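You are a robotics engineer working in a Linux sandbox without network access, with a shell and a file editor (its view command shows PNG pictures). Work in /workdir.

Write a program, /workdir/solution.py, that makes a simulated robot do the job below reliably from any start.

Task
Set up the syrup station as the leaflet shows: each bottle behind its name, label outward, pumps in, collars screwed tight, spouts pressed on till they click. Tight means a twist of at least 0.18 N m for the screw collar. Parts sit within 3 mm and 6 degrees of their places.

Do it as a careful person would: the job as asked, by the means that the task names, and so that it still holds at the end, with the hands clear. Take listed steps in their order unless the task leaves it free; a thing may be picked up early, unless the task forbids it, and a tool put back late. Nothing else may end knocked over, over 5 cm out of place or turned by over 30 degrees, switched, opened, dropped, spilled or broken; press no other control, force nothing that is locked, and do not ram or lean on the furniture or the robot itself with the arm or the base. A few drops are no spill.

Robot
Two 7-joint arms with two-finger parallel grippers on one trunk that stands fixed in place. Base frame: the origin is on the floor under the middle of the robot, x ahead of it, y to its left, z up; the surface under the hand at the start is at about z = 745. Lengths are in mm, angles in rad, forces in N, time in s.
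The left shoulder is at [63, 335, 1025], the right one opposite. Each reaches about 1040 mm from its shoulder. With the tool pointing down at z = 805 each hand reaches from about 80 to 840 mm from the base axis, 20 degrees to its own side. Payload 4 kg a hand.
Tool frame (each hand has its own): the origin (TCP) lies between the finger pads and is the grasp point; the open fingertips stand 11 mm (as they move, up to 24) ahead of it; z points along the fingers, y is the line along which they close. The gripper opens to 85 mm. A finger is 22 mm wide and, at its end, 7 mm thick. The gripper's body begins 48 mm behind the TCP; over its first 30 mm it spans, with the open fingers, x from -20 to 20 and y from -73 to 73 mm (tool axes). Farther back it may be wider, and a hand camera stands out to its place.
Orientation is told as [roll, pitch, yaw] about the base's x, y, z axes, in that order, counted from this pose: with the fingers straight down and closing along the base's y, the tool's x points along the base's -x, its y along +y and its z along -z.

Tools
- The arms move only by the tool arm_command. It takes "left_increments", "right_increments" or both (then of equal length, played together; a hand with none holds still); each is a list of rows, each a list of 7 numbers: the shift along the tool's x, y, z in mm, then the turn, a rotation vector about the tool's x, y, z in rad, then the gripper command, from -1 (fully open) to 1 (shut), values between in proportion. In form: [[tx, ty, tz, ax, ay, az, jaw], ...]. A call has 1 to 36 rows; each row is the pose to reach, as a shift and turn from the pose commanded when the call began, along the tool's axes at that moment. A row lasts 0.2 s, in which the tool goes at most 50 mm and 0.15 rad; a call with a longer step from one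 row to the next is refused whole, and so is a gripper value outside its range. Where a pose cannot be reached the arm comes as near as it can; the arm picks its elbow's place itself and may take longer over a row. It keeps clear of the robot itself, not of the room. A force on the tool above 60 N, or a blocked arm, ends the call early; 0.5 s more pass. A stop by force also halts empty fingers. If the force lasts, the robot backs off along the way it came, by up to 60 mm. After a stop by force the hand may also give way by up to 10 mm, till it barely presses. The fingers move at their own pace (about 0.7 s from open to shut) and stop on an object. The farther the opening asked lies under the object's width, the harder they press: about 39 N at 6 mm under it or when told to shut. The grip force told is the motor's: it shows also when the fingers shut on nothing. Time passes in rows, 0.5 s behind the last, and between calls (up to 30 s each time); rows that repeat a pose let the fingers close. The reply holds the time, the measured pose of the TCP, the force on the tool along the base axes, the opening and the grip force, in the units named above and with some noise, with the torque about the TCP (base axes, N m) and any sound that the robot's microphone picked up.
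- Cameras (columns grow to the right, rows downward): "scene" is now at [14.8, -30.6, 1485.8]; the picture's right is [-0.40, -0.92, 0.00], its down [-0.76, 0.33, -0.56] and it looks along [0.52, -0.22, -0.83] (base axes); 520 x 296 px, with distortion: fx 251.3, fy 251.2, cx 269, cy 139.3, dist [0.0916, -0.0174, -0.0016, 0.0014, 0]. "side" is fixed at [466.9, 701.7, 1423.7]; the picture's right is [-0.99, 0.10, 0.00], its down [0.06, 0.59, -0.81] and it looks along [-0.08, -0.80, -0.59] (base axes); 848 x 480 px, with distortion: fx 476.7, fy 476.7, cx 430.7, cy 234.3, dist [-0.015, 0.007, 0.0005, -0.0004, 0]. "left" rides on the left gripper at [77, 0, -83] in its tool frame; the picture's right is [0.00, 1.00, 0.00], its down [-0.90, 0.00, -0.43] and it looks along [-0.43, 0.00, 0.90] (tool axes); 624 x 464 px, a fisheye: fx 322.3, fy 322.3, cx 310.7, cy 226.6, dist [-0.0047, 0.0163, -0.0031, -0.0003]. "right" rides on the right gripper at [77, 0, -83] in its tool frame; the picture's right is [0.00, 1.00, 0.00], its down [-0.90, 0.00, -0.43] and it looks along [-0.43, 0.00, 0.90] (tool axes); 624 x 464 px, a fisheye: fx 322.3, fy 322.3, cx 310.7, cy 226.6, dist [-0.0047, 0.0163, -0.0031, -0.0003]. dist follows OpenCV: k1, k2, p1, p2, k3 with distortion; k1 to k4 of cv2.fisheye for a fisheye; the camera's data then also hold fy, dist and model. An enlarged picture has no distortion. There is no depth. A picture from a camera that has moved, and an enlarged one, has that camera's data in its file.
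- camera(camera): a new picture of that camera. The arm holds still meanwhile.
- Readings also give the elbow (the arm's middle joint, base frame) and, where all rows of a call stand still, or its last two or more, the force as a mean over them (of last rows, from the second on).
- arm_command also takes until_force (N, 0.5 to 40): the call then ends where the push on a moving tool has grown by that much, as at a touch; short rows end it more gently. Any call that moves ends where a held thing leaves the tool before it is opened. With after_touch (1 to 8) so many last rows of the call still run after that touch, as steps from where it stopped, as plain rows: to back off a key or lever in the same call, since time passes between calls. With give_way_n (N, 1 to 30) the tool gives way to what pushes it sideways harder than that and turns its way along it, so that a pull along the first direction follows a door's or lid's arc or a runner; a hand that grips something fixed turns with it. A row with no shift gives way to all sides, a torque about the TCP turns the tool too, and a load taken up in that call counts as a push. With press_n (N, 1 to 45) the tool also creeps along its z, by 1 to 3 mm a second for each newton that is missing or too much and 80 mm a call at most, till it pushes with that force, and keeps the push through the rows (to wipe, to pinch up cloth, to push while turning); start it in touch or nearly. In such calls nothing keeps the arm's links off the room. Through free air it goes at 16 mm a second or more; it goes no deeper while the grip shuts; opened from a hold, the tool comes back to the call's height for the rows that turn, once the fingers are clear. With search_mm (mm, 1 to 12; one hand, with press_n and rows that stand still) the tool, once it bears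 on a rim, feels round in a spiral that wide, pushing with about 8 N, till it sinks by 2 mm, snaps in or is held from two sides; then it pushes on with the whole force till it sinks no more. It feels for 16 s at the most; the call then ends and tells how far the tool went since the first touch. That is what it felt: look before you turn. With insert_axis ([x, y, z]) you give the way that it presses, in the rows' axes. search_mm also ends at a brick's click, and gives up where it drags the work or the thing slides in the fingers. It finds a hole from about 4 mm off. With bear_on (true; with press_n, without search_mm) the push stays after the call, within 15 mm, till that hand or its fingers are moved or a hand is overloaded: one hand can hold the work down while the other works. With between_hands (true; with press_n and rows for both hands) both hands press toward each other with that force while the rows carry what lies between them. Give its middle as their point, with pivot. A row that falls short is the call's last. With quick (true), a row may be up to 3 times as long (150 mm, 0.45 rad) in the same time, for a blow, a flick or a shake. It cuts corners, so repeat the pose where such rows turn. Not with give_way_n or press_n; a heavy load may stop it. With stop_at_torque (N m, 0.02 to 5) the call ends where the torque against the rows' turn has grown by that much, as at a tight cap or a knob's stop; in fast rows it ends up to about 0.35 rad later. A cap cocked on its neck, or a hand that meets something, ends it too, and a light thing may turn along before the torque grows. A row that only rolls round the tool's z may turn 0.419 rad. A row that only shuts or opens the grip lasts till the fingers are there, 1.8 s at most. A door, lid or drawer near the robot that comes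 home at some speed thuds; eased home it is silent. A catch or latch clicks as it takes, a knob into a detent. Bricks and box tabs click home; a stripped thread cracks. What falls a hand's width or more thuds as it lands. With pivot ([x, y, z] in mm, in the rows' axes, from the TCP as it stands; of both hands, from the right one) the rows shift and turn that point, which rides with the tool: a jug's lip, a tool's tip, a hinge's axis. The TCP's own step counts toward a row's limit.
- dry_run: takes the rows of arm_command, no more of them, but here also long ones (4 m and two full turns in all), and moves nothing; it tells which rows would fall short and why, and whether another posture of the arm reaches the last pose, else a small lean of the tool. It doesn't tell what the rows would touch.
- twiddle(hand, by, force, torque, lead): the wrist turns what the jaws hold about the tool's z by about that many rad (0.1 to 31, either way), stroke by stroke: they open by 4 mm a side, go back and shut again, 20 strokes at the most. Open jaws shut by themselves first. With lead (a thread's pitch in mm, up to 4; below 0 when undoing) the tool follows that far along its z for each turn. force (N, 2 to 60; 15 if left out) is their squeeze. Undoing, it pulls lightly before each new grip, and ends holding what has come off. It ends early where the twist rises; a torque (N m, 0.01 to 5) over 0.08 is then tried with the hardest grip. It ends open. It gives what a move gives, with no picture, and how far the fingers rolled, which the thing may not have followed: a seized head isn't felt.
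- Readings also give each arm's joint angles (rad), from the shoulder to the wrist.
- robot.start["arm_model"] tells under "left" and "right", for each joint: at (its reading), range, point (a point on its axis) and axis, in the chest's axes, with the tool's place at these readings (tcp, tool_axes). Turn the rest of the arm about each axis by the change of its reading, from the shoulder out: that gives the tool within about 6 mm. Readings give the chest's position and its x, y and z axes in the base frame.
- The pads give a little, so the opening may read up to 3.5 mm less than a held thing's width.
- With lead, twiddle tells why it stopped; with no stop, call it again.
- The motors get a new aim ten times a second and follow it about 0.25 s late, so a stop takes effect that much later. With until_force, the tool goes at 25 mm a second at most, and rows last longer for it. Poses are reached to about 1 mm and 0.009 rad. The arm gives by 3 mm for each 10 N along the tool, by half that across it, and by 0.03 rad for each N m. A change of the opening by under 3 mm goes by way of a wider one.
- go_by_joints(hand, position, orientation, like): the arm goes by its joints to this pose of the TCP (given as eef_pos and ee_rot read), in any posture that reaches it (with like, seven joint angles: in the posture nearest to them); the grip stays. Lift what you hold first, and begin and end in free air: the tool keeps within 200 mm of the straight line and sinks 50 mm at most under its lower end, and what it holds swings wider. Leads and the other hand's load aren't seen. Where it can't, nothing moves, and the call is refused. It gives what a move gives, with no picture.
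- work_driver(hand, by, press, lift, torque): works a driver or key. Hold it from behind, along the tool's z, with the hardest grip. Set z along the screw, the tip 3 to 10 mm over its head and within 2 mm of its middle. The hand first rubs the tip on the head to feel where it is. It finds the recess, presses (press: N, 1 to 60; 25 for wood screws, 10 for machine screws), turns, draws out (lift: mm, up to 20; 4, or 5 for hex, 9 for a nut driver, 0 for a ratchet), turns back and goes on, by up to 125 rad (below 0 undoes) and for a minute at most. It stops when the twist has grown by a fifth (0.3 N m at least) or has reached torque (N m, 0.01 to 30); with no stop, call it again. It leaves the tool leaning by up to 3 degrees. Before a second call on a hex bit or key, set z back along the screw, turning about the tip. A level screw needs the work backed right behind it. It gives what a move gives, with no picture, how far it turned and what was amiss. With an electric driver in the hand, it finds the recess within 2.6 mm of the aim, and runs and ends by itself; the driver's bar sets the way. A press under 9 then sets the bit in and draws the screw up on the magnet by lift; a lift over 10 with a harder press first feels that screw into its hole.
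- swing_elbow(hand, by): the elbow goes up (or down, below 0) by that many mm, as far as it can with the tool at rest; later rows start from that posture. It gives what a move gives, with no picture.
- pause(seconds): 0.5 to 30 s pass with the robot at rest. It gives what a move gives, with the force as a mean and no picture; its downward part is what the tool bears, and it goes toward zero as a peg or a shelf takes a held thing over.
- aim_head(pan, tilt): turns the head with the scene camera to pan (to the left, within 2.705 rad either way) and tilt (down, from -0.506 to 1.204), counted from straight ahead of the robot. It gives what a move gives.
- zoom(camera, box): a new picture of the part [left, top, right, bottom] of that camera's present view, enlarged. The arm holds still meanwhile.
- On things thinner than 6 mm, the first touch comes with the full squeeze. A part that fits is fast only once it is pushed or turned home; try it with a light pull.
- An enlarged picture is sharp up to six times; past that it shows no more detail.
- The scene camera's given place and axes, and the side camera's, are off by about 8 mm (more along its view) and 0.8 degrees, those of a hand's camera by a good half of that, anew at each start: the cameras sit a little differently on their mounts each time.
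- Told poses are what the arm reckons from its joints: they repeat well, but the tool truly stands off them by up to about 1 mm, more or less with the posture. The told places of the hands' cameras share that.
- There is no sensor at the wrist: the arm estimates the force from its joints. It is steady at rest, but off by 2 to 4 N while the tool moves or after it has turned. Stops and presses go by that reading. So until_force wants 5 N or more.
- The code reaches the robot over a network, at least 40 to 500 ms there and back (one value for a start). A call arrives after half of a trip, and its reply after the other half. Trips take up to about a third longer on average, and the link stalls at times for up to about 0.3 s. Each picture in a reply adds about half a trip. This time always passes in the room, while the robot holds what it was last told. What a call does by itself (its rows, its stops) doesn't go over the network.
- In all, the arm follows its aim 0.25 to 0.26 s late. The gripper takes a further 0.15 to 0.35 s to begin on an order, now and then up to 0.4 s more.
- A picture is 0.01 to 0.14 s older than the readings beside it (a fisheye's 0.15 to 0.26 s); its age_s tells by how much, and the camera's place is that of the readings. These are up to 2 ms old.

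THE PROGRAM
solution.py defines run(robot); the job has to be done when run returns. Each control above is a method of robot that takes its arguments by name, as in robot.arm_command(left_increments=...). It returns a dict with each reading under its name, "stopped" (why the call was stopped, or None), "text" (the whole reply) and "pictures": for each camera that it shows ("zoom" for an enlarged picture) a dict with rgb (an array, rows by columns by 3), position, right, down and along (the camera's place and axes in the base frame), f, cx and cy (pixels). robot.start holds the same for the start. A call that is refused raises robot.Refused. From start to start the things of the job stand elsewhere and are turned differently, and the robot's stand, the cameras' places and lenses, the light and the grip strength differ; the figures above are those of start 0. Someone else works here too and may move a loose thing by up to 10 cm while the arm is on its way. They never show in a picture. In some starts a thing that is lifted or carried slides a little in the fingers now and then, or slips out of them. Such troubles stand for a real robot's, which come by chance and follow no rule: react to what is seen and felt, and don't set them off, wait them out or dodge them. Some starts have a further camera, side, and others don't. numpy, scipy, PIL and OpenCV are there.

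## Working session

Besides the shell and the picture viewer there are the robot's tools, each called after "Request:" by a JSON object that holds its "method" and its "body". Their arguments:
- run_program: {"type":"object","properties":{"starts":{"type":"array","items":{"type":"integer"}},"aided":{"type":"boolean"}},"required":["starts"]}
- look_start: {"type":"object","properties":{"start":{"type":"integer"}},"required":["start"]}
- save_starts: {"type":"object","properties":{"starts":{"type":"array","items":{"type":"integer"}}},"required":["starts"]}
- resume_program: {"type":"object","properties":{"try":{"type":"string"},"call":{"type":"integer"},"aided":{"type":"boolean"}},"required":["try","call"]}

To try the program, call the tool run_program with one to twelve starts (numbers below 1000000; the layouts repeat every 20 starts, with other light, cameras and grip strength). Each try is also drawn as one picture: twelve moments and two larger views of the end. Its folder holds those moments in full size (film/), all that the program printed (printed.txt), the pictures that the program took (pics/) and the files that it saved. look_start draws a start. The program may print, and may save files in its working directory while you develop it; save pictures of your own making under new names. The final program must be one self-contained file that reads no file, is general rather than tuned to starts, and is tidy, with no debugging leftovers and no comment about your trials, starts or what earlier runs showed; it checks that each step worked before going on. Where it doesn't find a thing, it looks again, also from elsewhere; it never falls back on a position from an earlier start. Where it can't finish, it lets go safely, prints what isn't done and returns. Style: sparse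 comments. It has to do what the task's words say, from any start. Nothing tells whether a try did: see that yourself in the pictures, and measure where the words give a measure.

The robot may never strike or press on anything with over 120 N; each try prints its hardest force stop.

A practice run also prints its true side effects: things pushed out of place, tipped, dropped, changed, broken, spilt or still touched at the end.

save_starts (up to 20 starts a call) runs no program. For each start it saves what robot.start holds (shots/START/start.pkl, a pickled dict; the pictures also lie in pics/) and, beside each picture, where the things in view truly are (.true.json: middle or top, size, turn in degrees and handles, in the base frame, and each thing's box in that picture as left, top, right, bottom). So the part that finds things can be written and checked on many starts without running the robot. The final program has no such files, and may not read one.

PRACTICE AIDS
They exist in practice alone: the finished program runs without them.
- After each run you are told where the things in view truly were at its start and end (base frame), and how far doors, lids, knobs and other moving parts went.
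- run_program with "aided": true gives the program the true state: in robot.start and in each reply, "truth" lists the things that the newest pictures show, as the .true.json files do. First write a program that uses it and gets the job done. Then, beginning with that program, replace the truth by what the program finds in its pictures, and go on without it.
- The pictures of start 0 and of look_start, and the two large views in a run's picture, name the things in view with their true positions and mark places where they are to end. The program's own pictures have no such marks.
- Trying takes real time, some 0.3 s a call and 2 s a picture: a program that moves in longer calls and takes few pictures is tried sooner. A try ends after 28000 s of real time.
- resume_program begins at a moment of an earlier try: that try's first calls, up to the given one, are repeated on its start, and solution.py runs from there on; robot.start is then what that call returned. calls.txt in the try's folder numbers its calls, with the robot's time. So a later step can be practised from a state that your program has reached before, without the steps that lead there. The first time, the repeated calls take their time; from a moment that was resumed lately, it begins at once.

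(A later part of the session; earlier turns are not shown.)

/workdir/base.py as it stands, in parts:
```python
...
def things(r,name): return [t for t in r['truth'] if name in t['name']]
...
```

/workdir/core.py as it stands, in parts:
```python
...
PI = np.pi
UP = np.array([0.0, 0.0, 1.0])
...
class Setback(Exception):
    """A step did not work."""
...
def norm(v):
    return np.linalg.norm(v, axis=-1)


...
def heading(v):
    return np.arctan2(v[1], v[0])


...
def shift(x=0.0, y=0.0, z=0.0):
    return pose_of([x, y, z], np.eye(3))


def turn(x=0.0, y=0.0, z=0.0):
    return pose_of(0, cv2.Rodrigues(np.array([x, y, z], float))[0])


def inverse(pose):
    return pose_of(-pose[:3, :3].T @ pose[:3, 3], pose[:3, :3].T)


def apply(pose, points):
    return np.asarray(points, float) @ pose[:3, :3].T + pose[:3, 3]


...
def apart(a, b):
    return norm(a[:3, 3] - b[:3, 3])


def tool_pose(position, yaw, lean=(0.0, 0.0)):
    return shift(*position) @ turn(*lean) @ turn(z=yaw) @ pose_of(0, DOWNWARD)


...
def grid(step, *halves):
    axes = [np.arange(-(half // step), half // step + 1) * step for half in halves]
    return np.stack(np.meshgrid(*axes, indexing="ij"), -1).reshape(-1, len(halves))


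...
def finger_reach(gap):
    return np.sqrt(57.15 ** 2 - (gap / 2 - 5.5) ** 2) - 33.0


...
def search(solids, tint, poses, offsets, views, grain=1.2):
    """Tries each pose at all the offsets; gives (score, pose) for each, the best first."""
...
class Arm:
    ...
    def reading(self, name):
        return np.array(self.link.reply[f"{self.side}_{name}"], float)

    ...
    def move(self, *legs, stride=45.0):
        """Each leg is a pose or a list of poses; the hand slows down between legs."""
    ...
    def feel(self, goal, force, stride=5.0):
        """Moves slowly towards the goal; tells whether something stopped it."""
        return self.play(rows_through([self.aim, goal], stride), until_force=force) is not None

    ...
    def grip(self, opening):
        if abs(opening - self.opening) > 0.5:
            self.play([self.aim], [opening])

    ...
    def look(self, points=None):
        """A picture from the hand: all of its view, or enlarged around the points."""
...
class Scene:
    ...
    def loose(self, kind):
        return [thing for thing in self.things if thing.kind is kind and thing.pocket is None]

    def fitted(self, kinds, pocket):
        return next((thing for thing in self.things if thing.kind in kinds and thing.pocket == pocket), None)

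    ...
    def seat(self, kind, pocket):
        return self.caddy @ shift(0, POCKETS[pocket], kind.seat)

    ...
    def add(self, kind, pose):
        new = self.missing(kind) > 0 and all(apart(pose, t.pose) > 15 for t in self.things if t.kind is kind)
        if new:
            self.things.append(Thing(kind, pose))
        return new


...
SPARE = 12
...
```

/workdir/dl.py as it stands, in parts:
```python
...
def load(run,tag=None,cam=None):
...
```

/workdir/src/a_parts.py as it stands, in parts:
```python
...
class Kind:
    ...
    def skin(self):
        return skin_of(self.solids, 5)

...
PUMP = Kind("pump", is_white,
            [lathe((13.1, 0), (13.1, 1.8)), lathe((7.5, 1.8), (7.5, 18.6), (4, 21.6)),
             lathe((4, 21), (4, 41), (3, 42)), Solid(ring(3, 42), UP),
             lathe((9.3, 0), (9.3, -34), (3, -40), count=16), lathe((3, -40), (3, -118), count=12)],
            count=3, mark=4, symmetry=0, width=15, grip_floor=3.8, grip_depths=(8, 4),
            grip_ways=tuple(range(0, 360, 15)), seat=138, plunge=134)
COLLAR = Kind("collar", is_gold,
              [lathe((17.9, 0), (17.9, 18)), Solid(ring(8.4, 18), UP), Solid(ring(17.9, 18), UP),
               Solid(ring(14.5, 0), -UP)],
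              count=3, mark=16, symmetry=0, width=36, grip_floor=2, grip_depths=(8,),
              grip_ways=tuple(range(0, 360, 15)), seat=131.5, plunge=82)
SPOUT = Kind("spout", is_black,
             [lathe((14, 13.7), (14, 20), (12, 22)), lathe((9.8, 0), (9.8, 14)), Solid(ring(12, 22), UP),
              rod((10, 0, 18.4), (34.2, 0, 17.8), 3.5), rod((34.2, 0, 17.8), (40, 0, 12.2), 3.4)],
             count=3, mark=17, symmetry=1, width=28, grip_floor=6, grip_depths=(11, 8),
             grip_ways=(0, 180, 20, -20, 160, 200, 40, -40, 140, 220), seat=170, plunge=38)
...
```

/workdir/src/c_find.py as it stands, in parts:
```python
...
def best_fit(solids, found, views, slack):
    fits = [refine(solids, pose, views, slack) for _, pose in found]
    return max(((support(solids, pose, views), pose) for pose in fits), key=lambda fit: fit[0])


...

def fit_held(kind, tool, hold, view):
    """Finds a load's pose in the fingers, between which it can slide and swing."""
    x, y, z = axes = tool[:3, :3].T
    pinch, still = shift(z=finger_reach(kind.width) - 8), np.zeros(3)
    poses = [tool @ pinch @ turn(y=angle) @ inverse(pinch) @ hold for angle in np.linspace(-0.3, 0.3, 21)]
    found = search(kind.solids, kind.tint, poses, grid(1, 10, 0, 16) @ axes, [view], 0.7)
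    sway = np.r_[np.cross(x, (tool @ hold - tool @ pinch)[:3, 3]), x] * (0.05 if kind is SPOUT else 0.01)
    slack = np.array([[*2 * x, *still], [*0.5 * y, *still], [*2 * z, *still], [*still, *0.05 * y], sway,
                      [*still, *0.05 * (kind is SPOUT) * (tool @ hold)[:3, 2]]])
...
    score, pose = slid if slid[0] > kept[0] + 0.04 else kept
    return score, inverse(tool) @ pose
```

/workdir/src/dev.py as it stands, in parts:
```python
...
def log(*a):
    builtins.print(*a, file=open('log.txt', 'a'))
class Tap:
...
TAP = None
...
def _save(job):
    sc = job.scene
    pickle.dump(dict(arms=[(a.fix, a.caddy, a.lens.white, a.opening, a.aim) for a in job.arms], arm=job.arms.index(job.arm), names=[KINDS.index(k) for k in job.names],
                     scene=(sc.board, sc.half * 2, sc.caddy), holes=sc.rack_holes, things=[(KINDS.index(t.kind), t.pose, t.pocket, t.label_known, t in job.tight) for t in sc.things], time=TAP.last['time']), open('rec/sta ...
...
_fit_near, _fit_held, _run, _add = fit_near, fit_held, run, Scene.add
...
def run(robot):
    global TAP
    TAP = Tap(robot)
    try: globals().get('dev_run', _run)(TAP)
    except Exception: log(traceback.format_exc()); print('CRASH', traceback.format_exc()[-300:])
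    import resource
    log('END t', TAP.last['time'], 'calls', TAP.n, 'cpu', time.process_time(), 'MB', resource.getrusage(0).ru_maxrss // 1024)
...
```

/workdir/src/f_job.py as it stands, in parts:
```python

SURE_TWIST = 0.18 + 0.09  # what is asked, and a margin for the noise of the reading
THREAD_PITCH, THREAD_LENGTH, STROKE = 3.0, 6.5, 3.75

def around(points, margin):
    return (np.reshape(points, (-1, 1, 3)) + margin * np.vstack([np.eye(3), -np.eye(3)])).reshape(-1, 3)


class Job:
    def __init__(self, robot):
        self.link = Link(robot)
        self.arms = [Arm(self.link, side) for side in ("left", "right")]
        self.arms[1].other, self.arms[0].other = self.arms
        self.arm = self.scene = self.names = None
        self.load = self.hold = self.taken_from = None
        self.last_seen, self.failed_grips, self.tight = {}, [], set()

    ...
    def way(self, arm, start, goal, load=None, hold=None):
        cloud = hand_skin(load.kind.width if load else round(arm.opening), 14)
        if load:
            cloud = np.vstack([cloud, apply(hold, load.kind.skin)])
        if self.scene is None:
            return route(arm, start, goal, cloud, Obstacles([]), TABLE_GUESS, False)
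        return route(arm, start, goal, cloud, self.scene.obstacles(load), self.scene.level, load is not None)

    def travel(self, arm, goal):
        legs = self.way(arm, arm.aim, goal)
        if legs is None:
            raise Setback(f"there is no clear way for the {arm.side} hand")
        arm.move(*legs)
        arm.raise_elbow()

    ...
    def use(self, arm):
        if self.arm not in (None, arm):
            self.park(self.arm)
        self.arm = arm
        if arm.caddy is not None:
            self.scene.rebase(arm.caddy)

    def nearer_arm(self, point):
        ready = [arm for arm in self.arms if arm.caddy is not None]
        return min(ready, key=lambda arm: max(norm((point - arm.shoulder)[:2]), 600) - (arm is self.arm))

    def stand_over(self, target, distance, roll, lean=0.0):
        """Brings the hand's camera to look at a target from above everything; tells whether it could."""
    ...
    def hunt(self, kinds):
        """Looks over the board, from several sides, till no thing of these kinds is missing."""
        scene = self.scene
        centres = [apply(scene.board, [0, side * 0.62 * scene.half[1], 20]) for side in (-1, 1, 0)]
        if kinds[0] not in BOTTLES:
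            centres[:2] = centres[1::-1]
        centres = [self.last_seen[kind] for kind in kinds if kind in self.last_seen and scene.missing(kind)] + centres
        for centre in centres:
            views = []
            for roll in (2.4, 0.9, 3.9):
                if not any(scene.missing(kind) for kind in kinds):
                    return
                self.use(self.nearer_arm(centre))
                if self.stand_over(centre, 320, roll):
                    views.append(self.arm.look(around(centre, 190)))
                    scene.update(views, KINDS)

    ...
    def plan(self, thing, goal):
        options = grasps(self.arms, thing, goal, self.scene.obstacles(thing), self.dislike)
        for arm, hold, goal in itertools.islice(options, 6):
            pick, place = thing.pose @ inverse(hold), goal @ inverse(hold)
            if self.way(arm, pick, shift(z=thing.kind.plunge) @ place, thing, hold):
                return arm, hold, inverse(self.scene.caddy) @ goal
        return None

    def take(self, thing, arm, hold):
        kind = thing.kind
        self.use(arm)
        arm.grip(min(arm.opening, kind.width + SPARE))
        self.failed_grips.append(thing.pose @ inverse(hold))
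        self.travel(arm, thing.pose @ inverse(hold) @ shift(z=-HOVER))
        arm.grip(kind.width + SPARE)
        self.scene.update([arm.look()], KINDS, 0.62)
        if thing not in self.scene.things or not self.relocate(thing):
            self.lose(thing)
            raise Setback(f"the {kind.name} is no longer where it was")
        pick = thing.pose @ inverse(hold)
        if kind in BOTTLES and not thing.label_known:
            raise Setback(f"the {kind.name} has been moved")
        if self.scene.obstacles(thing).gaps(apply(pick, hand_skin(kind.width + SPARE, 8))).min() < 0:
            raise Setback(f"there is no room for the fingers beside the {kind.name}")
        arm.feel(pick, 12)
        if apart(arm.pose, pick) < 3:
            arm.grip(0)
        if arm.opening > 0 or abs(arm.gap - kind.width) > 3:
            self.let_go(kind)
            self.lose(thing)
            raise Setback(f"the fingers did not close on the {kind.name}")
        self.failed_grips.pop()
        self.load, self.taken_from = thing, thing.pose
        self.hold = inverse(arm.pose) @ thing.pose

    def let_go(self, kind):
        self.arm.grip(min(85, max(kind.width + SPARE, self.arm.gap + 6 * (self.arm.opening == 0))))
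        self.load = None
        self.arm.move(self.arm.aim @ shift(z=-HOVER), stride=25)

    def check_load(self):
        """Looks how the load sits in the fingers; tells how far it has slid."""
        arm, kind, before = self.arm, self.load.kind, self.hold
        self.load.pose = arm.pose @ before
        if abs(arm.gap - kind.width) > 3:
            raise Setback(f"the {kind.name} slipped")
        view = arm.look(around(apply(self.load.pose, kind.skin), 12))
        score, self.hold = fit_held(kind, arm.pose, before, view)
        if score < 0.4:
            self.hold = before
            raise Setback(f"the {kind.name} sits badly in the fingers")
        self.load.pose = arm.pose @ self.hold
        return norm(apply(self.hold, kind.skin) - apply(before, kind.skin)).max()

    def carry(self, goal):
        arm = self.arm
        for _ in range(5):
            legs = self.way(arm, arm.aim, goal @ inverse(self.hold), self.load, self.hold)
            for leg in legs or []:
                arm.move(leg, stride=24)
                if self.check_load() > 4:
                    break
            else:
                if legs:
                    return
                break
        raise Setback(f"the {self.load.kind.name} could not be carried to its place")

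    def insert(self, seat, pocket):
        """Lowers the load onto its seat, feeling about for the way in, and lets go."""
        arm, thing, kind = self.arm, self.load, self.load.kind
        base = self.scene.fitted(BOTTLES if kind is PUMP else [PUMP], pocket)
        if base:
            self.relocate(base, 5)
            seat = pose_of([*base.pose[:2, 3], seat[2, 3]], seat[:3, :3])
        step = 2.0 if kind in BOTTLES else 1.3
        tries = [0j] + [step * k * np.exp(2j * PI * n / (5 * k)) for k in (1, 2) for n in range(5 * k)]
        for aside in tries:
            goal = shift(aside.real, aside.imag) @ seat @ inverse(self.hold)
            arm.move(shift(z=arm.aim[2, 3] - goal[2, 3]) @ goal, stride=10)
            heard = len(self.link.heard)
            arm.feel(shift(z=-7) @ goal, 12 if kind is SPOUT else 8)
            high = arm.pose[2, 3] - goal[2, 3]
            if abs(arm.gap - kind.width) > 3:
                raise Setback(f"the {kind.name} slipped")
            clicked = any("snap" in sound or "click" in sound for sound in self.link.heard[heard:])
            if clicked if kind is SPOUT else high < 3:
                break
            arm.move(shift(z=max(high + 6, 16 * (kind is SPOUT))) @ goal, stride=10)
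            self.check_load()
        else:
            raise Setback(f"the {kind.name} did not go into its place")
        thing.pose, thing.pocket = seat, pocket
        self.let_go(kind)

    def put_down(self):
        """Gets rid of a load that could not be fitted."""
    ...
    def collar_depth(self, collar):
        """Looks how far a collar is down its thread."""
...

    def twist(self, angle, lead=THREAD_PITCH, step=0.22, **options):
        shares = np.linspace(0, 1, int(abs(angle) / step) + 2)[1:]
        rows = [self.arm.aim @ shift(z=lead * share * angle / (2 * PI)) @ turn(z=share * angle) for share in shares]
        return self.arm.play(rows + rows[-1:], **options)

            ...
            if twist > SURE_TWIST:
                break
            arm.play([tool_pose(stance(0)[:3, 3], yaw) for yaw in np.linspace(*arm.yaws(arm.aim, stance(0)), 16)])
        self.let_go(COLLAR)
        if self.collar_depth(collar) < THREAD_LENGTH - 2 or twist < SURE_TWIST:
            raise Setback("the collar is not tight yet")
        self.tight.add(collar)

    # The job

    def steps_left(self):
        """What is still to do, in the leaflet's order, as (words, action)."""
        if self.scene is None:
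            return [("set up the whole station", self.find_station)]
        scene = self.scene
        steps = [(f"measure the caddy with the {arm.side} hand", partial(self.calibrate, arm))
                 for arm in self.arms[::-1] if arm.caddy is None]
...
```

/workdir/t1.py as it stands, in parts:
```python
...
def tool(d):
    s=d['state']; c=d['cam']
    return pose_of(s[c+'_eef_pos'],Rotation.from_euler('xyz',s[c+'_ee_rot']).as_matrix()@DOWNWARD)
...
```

```bash
cd /workdir && python - <<'EOF'
p='src/c_find.py'; s=open(p).read()
old=s[s.index('def fit_held'):]
new='''def fit_held(kind, tool, gap, hold, view):
    """Finds a load's pose in the fingers, between which it can slide and swing."""
    x, y, z = axes = tool[:3, :3].T
    pinch, still = shift(z=finger_reach(gap) - 8), np.zeros(3)
    poses = [tool @ pinch @ turn(y=angle) @ inverse(pinch) @ hold for angle in np.linspace(-0.3, 0.3, 21)]
    found = search(kind.solids, kind.tint, poses, grid(1, 10, 0, 16) @ axes, [view], 0.7)
    play = 0.05 if kind is SPOUT or gap < kind.width - 3 else 0.003
    sway = np.r_[np.cross(x, (tool @ (hold - pinch))[:3, 3]), x]
    slack = np.array([[*2 * x, *still], [*0.5 * y, *still], [*2 * z, *still], [*still, *0.05 * y], play * sway,
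                      [*still, *play * (kind.symmetry > 0) * (tool @ hold)[:3, 2]]])
    kept = best_fit(kind.solids, [(0, tool @ hold)], [view], slack)
    slid = best_fit(kind.solids, found[:3], [view], slack)
    score, pose = slid if slid[0] > kept[0] + 0.04 else kept
    return score, inverse(tool) @ pose
'''
s=s.replace(old,new); open(p,'w').write(s)

p='src/a_parts.py'; s=open(p).read()
s=s.replace("grip_floor=6, grip_depths=(11, 8)","grip_floor=8, grip_depths=(9, 6)"); open(p,'w').write(s)

p='src/f_job.py'; s=open(p).read()
old=s[s.index('    def check_load'):s.index('    def carry')]
new='''    def check_load(self):
        """Looks how the load sits in the fingers; tells how far it has slid."""
        arm, kind, before = self.arm, self.load.kind, self.hold
        self.load.pose = arm.pose @ before
        if arm.gap < 3:
            raise Setback(f"the {kind.name} slipped out")
        guess = before
        if arm.gap < self.held_gap - 3:  # it has slid down to a thinner part
            guess = before @ shift(z=kind.grip_floor + 10 - kind.skin[:, 2].max())
        view = arm.look(around(apply(arm.pose @ guess, kind.skin), 12))
        score, hold = fit_held(kind, arm.pose, arm.gap, guess, view)
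        if score < 0.4 or apply(hold, kind.skin)[:, 2].min() > finger_reach(arm.gap) - 4:
            raise Setback(f"the {kind.name} sits badly in the fingers")
        self.hold, self.held_gap, self.load.pose = hold, arm.gap, arm.pose @ hold
        return norm(apply(hold, kind.skin) - apply(before, kind.skin)).max()

'''
s=s.replace(old,new)
s=s.replace('''        self.load, self.taken_from = thing, thing.pose
        self.hold = inverse(arm.pose) @ thing.pose
''','''        self.load, self.hold, self.held_gap = thing, inverse(arm.pose) @ thing.pose, arm.gap
''').replace("self.load = self.hold = self.taken_from = None","self.load = self.hold = self.held_gap = None")
s=s.replace('''            arm.feel(shift(z=-7) @ goal, 12 if kind is SPOUT else 8)
            high = arm.pose[2, 3] - goal[2, 3]
            if abs(arm.gap - kind.width) > 3:''','''            arm.feel(shift(z=-7) @ goal, 12 if kind in (COLLAR, SPOUT) else 8)
            high = arm.pose[2, 3] - goal[2, 3]
            if abs(arm.gap - self.held_gap) > 3:''')
s=s.replace("views.append(self.arm.look(around(centre, 190)))","views.append(self.arm.look(around(centre, 250)))")
old=s[s.index('    def twist('):s.index('    # The job')]
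new='''    def roll(self, angle, sink, step):
        shares = np.linspace(0, 1, int(abs(angle) / step) + 2)[1:]
        rows = [self.arm.aim @ shift(z=share * sink) @ turn(z=share * angle) for share in shares]
        if trouble := self.arm.play(rows + rows[-1:]):
            raise Setback(f"the {self.arm.side} wrist was stopped: {trouble}")

    def stroke(self, angle, sink):
        """Grips the collar, turns it and opens; gives the twist that it bore. On a tight one the pads slip."""
        arm = self.arm
        arm.grip(0)
        if abs(arm.gap - COLLAR.width) > 3:
            raise Setback("the fingers did not close on the collar")
        self.roll(angle, sink, 0.22)
        borne = arm.reading("ft_torque")[2]
        arm.grip(COLLAR.width + SPARE)
        return borne - arm.reading("ft_torque")[2]

    def screw(self, pocket):
        collar = self.scene.fitted([COLLAR], pocket)
        self.use(self.nearer_arm(collar.mark))
        arm, proofs = self.arm, 0

        def stance(lift):
            height = lift + 1.5 + finger_reach(COLLAR.width)
            return tool_pose(collar.pose[:3, 3] + height * UP, heading(collar.mark - arm.shoulder) + 0.6 + STROKE)

        arm.grip(COLLAR.width + SPARE)
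        self.travel(arm, stance(60))
        to_go = max(0, THREAD_LENGTH - self.collar_depth(collar))
        arm.feel(stance(0), 12)
        try:
            for count in range(12):
                angle = STROKE if to_go > 0 else 2.4 - 0.09 * count
                sink = min(to_go, THREAD_PITCH * angle / (2 * PI))
                proofs += self.stroke(angle, sink) > SURE_TWIST
                to_go -= sink
                if proofs == 2:
                    break
                self.roll(-angle, 0, 0.3)
        finally:
            self.let_go(COLLAR)
        if self.collar_depth(collar) < THREAD_LENGTH - 2 or proofs < 2:
            raise Setback("the collar is not tight yet")
        self.tight.add(collar)

'''
s=s.replace(old,new)
s=s.replace('''SURE_TWIST = 0.18 + 0.09  # what is asked, and a margin for the noise of the reading
THREAD_PITCH, THREAD_LENGTH, STROKE = 3.0, 6.5, 3.75''','''SURE_TWIST = 0.18 + 0.03  # what is asked, and a margin for the noise of the reading
THREAD_PITCH, THREAD_LENGTH, STROKE = 3.0, 6.8, 3.75''')
open(p,'w').write(s)
p='src/dev.py'; s=open(p).read()
s=s.replace("def fit_held(kind, tool, hold, view):\n    s, h = _fit_held(kind, tool, hold, view)","def fit_held(kind, tool, gap, hold, view):\n    s, h = _fit_held(kind, tool, gap, hold, view)")
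s=s.replace("    TAP = Tap(robot)\n","    TAP = Tap(robot); log(os.getcwd())\n")
open(p,'w').write(s)
EOF
cat > src/x_drop.py <<'EOF'
def dev_run(tap):
    rng = np.random.default_rng(int(abs(tap.start['right_eef_pos'][0]) * 10))
    job = Job(tap)
    while 'pump' not in (step := job.steps_left()[0])[0]:
        try:
            if job.load: job.put_down()
            step[1]()
        except Setback as e: log('setback', e)
    sc = job.scene
    for rnd in range(3):
        places = []
        for kind in (PUMP, COLLAR, SPOUT):
            try:
                thing = min(sc.loose(kind), key=lambda t: apart(t.pose, sc.caddy))
                arm, hold, goal = job.plan(thing, sc.seat(kind, rnd))
                job.take(thing, arm, hold)
                legs = job.way(arm, arm.aim, shift(z=kind.plunge) @ sc.caddy @ goal @ inverse(job.hold), thing, job.hold)
                poses = [p for leg in legs for p in leg]; k = int(rng.uniform(0.4, 0.85) * len(poses))
                arm.move(poses[:k], stride=24); at = (arm.pose @ job.hold)[:3, 3]
                arm.grip(kind.width + 6); job.load = None; sc.things.remove(thing)
                arm.look(); log('DROP', kind.name, apply(inverse(sc.caddy), at)); places.append(np.r_[at[:2], sc.level + 20])
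            except (Setback, ValueError, TypeError) as e:
                log('setback', e); job.load = None; job.arm.grip(60); job.arm.aim = job.arm.pose; job.arm.move(shift(z=80) @ job.arm.aim)
        tap.tag = 'drop%d' % rnd
        for centre in (places[0], (places[1] + places[2]) / 2):
            job.use(job.nearer_arm(centre))
            for roll in (0.9, 2.4, 3.9):
                if job.stand_over(centre, 320, roll): job.arm.look(around(centre, 250))
        log('TRUTH', tap.n, [(t['name'][-6:], apply(inverse(sc.caddy), t['centre']).round().tolist(), t['tilt']) for t in tap.truth if t['tilt']])
        _save(job)
EOF
./mk dev src/x_drop.py
```

```text
1430 core.py
```

Request:
{"method": "run_program", "body": {"starts": [7,10,11,12], "aided": true}}

```text
start 7: the program ran to its end; ended at 539 s after 236 calls; force stops 0; side effects: none; picture: runs/015_start7/film.png
truly, at the start (base frame, mm): caramel syrup bottle middle [458.0, 145.0, 822.0], turned 34.0 degrees; syrup pump middle [575.0, -320.0, 845.0], turned -90.0 degrees; mint syrup bottle middle [560.0, 80.0, 822.0], turned -102.0 degrees; syrup pump middle [575.0, -375.0, 845.0], turned -90.0 degrees; raspberry syrup bottle middle [415.0, 65.0, 822.0], turned -85.0 degrees; syrup pump middle [575.0, -430.0, 845.0], turned -90.0 degrees; screw collar middle [480.0, -295.0, 766.0], turned -90.0 degrees; pump spout middle [395.0, -295.0, 768.0], turned -90.0 degrees; screw collar middle [480.0, -363.0, 766.0], turned -90.0 degrees; pump spout middle [408.0, -369.0, 768.0], turned 35.0 degrees; screw collar middle [480.0, -431.0, 766.0], turned -90.0 degrees; pump spout middle [395.0, -431.0, 768.0], turned -90.0 degrees; syrup caddy middle [525.0, -125.0, 775.0], turned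 -90.0 degrees; teal parts board middle [485.0, -125.0, 814.0], turned -90.0 degrees; syrup station leaflet middle [803.0, 145.0, 878.0], turned -99.0 degrees
truly, at the end (base frame, mm): caramel syrup bottle middle [526.0, -44.0, 830.0], turned -90.0 degrees; syrup pump middle [662.0, -261.0, 759.0], turned -96.0 degrees; mint syrup bottle middle [525.0, -125.0, 830.0], turned -90.0 degrees; syrup pump middle [702.0, -44.0, 761.0], turned -58.0 degrees; raspberry syrup bottle middle [524.0, -205.0, 830.0], turned -90.0 degrees; syrup pump middle [586.0, -380.0, 767.0], turned 6.0 degrees; screw collar middle [447.0, -237.0, 766.0], turned -79.0 degrees; pump spout middle [432.0, -119.0, 768.0], turned -127.0 degrees; screw collar middle [503.0, -291.0, 766.0], turned -95.0 degrees; pump spout middle [458.0, -283.0, 766.0], turned -18.0 degrees; screw collar middle [480.0, -431.0, 766.0], turned -90.0 degrees; pump spout middle [554.0, -261.0, 766.0], turned 131.0 degrees; syrup caddy middle [525.0, -125.0, 775.0], turned -90.0 degrees; teal parts board middle [485.0, -125.0, 814.0], turned -90.0 degrees

start 10: the program ran to its end; ended at 474 s after 234 calls; force stops 0; side effects: syrup collar1 on the floor; syrup collar2 on the floor; picture: runs/015_start10/film.png
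truly, at the start (base frame, mm): caramel syrup bottle middle [465.0, 360.0, 822.0], turned -82.0 degrees; syrup pump middle [575.0, -120.0, 845.0], turned -90.0 degrees; mint syrup bottle middle [560.0, 280.0, 822.0], turned -102.0 degrees; syrup pump middle [575.0, -175.0, 845.0], turned -90.0 degrees; raspberry syrup bottle middle [415.0, 265.0, 822.0], turned -85.0 degrees; syrup pump middle [575.0, -230.0, 845.0], turned -90.0 degrees; screw collar middle [480.0, -95.0, 766.0], turned -90.0 degrees; pump spout middle [395.0, -95.0, 768.0], turned -90.0 degrees; screw collar middle [497.0, -176.0, 766.0], turned 104.0 degrees; pump spout middle [396.0, -162.0, 768.0], turned 121.0 degrees; screw collar middle [492.0, -241.0, 766.0], turned -128.0 degrees; pump spout middle [395.0, -231.0, 768.0], turned -90.0 degrees; syrup caddy middle [525.0, 75.0, 775.0], turned -90.0 degrees; teal parts board middle [485.0, 75.0, 814.0], turned -90.0 degrees
truly, at the end (base frame, mm): caramel syrup bottle middle [524.0, 155.0, 830.0], turned -90.0 degrees; syrup pump middle [468.0, -72.0, 767.0], turned -93.0 degrees; mint syrup bottle middle [525.0, 75.0, 830.0], turned -90.0 degrees; syrup pump middle [484.0, -103.0, 767.0], turned -69.0 degrees; raspberry syrup bottle middle [525.0, -5.0, 830.0], turned -90.0 degrees; syrup pump middle [545.0, -125.0, 768.0], turned -22.0 degrees; screw collar middle [-835.0, 1495.0, 18.0], turned -27.0 degrees; pump spout middle [445.0, -13.0, 766.0], turned -66.0 degrees; screw collar middle [321.0, 716.0, 18.0], turned 44.0 degrees; pump spout middle [461.0, 37.0, 768.0], turned -150.0 degrees; screw collar middle [501.0, -162.0, 766.0], turned -120.0 degrees; pump spout middle [445.0, -177.0, 768.0], turned 82.0 degrees; syrup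 caddy middle [525.0, 75.0, 775.0], turned -90.0 degrees; teal parts board middle [485.0, 75.0, 814.0], turned -90.0 degrees

start 11: the program ran to its end; ended at 346 s after 177 calls; force stops 0; side effects: none; picture: runs/015_start11/film.png
truly, at the start (base frame, mm): caramel syrup bottle middle [521.0, 140.0, 822.0], turned -32.0 degrees; syrup pump middle [625.0, -320.0, 845.0], turned -90.0 degrees; mint syrup bottle middle [610.0, 80.0, 822.0], turned -102.0 degrees; syrup pump middle [625.0, -375.0, 845.0], turned -90.0 degrees; raspberry syrup bottle middle [465.0, 65.0, 822.0], turned -85.0 degrees; syrup pump middle [625.0, -430.0, 845.0], turned -90.0 degrees; screw collar middle [530.0, -295.0, 766.0], turned -90.0 degrees; pump spout middle [445.0, -295.0, 768.0], turned -90.0 degrees; screw collar middle [530.0, -363.0, 766.0], turned -90.0 degrees; pump spout middle [445.0, -363.0, 768.0], turned -90.0 degrees; screw collar middle [530.0, -431.0, 766.0], turned -90.0 degrees; pump spout middle [445.0, -431.0, 768.0], turned -90.0 degrees; syrup caddy middle [575.0, -125.0, 775.0], turned -90.0 degrees; teal parts board middle [535.0, -125.0, 814.0], turned -90.0 degrees; syrup station leaflet middle [870.0, 37.0, 878.0], turned -90.0 degrees
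truly, at the end (base frame, mm): caramel syrup bottle middle [575.0, -45.0, 830.0], turned -90.0 degrees; syrup pump middle [718.0, -160.0, 759.0], turned -49.0 degrees; mint syrup bottle middle [575.0, -125.0, 830.0], turned -90.0 degrees; syrup pump middle [460.0, -251.0, 767.0], turned -111.0 degrees; raspberry syrup bottle middle [576.0, -205.0, 830.0], turned -90.0 degrees; syrup pump middle [625.0, -430.0, 845.0], turned -90.0 degrees; screw collar middle [480.0, -195.0, 766.0], turned -112.0 degrees; pump spout middle [466.0, -148.0, 768.0], turned -75.0 degrees; screw collar middle [530.0, -363.0, 766.0], turned -90.0 degrees; pump spout middle [516.0, -235.0, 782.0], turned -89.0 degrees; screw collar middle [530.0, -431.0, 766.0], turned -90.0 degrees; pump spout middle [445.0, -431.0, 768.0], turned -90.0 degrees; syrup caddy middle [575.0, -125.0, 775.0], turned -90.0 degrees; teal parts board middle [535.0, -125.0, 814.0], turned -90.0 degrees; syrup station leaflet middle [870.0, 37.0, 878.0], turned -90.0 degrees
CRASH ine 1512, in run
    try: globals().get('dev_run', _run)(TAP)
         ~~~~~~~~~~~~~~~~~~~~~~~~~~~~~~^^^^^
  File "solution.py", line 1543, in dev_run
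    for centre in (places[0], (places[1] + places[2]) / 2):
                                           ~~~~~~^^^
IndexError: list index out of

start 12: the program ran to its end; ended at 498 s after 218 calls; force stops 0; side effects: none; picture: runs/015_start12/film.png
truly, at the start (base frame, mm): caramel syrup bottle middle [465.0, 310.0, 822.0], turned -82.0 degrees; syrup pump middle [575.0, -170.0, 845.0], turned -90.0 degrees; mint syrup bottle middle [577.0, 212.0, 822.0], turned 115.0 degrees; syrup pump middle [575.0, -225.0, 845.0], turned -90.0 degrees; raspberry syrup bottle middle [397.0, 212.0, 822.0], turned -59.0 degrees; syrup pump middle [575.0, -280.0, 845.0], turned -90.0 degrees; screw collar middle [480.0, -145.0, 766.0], turned -90.0 degrees; pump spout middle [395.0, -145.0, 768.0], turned -90.0 degrees; screw collar middle [480.0, -213.0, 766.0], turned -90.0 degrees; pump spout middle [395.0, -213.0, 768.0], turned -90.0 degrees; screw collar middle [480.0, -281.0, 766.0], turned -90.0 degrees; pump spout middle [395.0, -281.0, 768.0], turned -90.0 degrees; syrup caddy middle [525.0, 25.0, 775.0], turned -90.0 degrees; teal parts board middle [485.0, 25.0, 814.0], turned -90.0 degrees; syrup station leaflet middle [773.0, 173.0, 878.0], turned -89.0 degrees
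truly, at the end (base frame, mm): caramel syrup bottle middle [525.0, 105.0, 830.0], turned -90.0 degrees; syrup pump middle [662.0, -121.0, 759.0], turned -103.0 degrees; mint syrup bottle middle [525.0, 25.0, 830.0], turned -90.0 degrees; syrup pump middle [653.0, -83.0, 759.0], turned -93.0 degrees; raspberry syrup bottle middle [524.0, -55.0, 830.0], turned -90.0 degrees; syrup pump middle [741.0, -241.0, 755.0], turned 147.0 degrees; screw collar middle [448.0, -93.0, 766.0], turned -102.0 degrees; pump spout middle [398.0, -14.0, 766.0], turned 141.0 degrees; screw collar middle [481.0, -214.0, 766.0], turned -90.0 degrees; pump spout middle [459.0, -54.0, 779.0], turned -94.0 degrees; screw collar middle [480.0, -281.0, 766.0], turned -90.0 degrees; pump spout middle [516.0, -144.0, 768.0], turned -4.0 degrees; teal parts board middle [485.0, 25.0, 814.0], turned -90.0 degrees; syrup caddy middle [525.0, 25.0, 775.0], turned -90.0 degrees
CRASH ine 1512, in run
    try: globals().get('dev_run', _run)(TAP)
         ~~~~~~~~~~~~~~~~~~~~~~~~~~~~~~^^^^^
  File "solution.py", line 1543, in dev_run
    for centre in (places[0], (places[1] + places[2]) / 2):
                                           ~~~~~~^^^
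IndexError: list index out of
```

```bash
cd /workdir; for r in runs/015*; do echo $r; head -1 $r/log.txt; grep -E "DROP|TRUTH|etback|END|calibrate" $r/log.txt | cut -c1-420; done
```

```text
runs/015_start10
/workdir/runs/015_start10
#7-24 t52 calibrate (r)  cpu 5.9
#24-38 t82 calibrate (l)  cpu 1.5
DROP pump [-52.62 127.62 271.68]
DROP collar [ 30.56  36.97 213.6 ]
DROP spout [72.33 76.65 90.  ]
TRUTH 152 [('p pump', [55.0, 132.0, 10.0], 85), ('collar', [1363.0, -1415.0, -739.0], 90), (' spout', [79.0, 89.0, 9.0], 72)]
DROP pump [-38.67 142.97 271.3 ]
DROP collar [ 35.93 104.14 213.29]
DROP spout [ 39.59  68.32 155.3 ]
TRUTH 194 [('p pump', [56.0, 150.0, 10.0], 85), ('p pump', [40.0, 177.0, 10.0], 85), ('collar', [1363.0, -1415.0, -739.0], 90), (' spout', [79.0, 89.0, 9.0], 72), ('collar', [205.0, -639.0, -739.0], 90), (' spout', [63.0, 39.0, 11.0], 180)]
DROP pump [-35.78 180.73 271.8 ]
DROP collar [ 20.66 237.23 107.4 ]
DROP spout [ 64.52 208.36 100.6 ]
TRUTH 234 [('p pump', [56.0, 148.0, 10.0], 85), ('p pump', [39.0, 179.0, 10.0], 85), ('p pump', [-22.0, 201.0, 11.0], 87), ('collar', [1363.0, -1415.0, -739.0], 90), (' spout', [79.0, 89.0, 9.0], 72), ('collar', [205.0, -639.0, -739.0], 90), (' spout', [63.0, 39.0, 11.0], 180), (' spout', [78.0, 253.0, 11.0], 180)]
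END t 473.7 calls 234 cpu 34.871883734 MB 259
runs/015_start11
/workdir/runs/015_start11
#7-27 t57 calibrate (r)  cpu 8.6
#27-41 t89 calibrate (l)  cpu 2.3
DROP pump [-47.67 101.18 272.7 ]
DROP collar [ 46.58  71.79 214.  ]
DROP spout [ 47.45  23.99 128.9 ]
TRUTH 153 [('p pump', [-144.0, 35.0, 1.0], 91), ('collar', [93.0, 71.0, 8.0], 180), (' spout', [108.0, 24.0, 10.0], 180)]
DROP pump [-56.49 207.6  272.2 ]
setback there is no room for the fingers beside the collar
DROP spout [ 51.77 108.98 119.9 ]
END t 345.9 calls 177 cpu 30.445516859 MB 307
runs/015_start12
/workdir/runs/015_start12
#7-23 t56 calibrate (r)  cpu 6.0
#23-37 t91 calibrate (l)  cpu 2.6
DROP pump [-54.57 127.52 272.41]
DROP collar [ 66.92 135.43 214.  ]
DROP spout [ 47.68  24.54 128.9 ]
TRUTH 150 [('p pump', [-137.0, 148.0, 1.0], 91), (' spout', [128.0, 41.0, 8.0], 72)]
DROP pump [-28.03 103.48 272.4 ]
DROP collar [ 77.89 113.42 213.2 ]
DROP spout [ 38.04  79.66 144.5 ]
TRUTH 191 [('p pump', [-137.0, 148.0, 1.0], 91), ('p pump', [-127.0, 109.0, 1.0], 92), (' spout', [128.0, 41.0, 8.0], 72), (' spout', [67.0, 80.0, 21.0], 152)]
DROP pump [-62.32 257.35 272.2 ]
setback the fingers did not close on the collar
DROP spout [ 63.5 209.1  99.9]
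END t 496.8 calls 218 cpu 31.255751963 MB 261
runs/015_start7
/workdir/runs/015_start7
#7-28 t67 calibrate (r)  cpu 7.9
#28-42 t102 calibrate (l)  cpu 2.2
DROP pump [-55.34 126.95 272.3 ]
DROP collar [ 65.69 135.95 213.6 ]
DROP spout [ 28.66 -16.82 160.6 ]
TRUTH 156 [('p pump', [-139.0, 134.0, 2.0], 91), (' spout', [93.0, -5.0, 11.0], 180)]
DROP pump [-73.9  258.68 271.7 ]
DROP collar [ 76.25 113.43 213.9 ]
DROP spout [ 66.67 126.76 105.3 ]
TRUTH 196 [('p pump', [-139.0, 134.0, 2.0], 91), ('p pump', [-176.0, -83.0, 4.0], 89), (' spout', [93.0, -5.0, 11.0], 180), (' spout', [64.0, 159.0, 9.0], 72)]
DROP pump [-73.37 281.13 271.4 ]
DROP collar [ 21.8  164.13 129.2 ]
DROP spout [ 33.82 148.63 149.9 ]
TRUTH 236 [('p pump', [-139.0, 134.0, 2.0], 91), ('p pump', [-176.0, -83.0, 4.0], 89), ('p pump', [-64.0, 254.0, 10.0], 85), (' spout', [93.0, -5.0, 11.0], 180), (' spout', [65.0, 159.0, 9.0], 72), (' spout', [-31.0, 136.0, 9.0], 72)]
END t 538.5 calls 236 cpu 34.039770677 MB 303
```

```bash
cd /workdir && ./mk dev; free -m | head -2; df -h /workdir | tail -1; du -sh runs
```

```text
1430 core.py
               total        used        free      shared  buff/cache   available
Mem:            3984         370        3483          13         357        3613
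/dev/vda        252G  2.9G   79G   4% /
1.4G	runs
```

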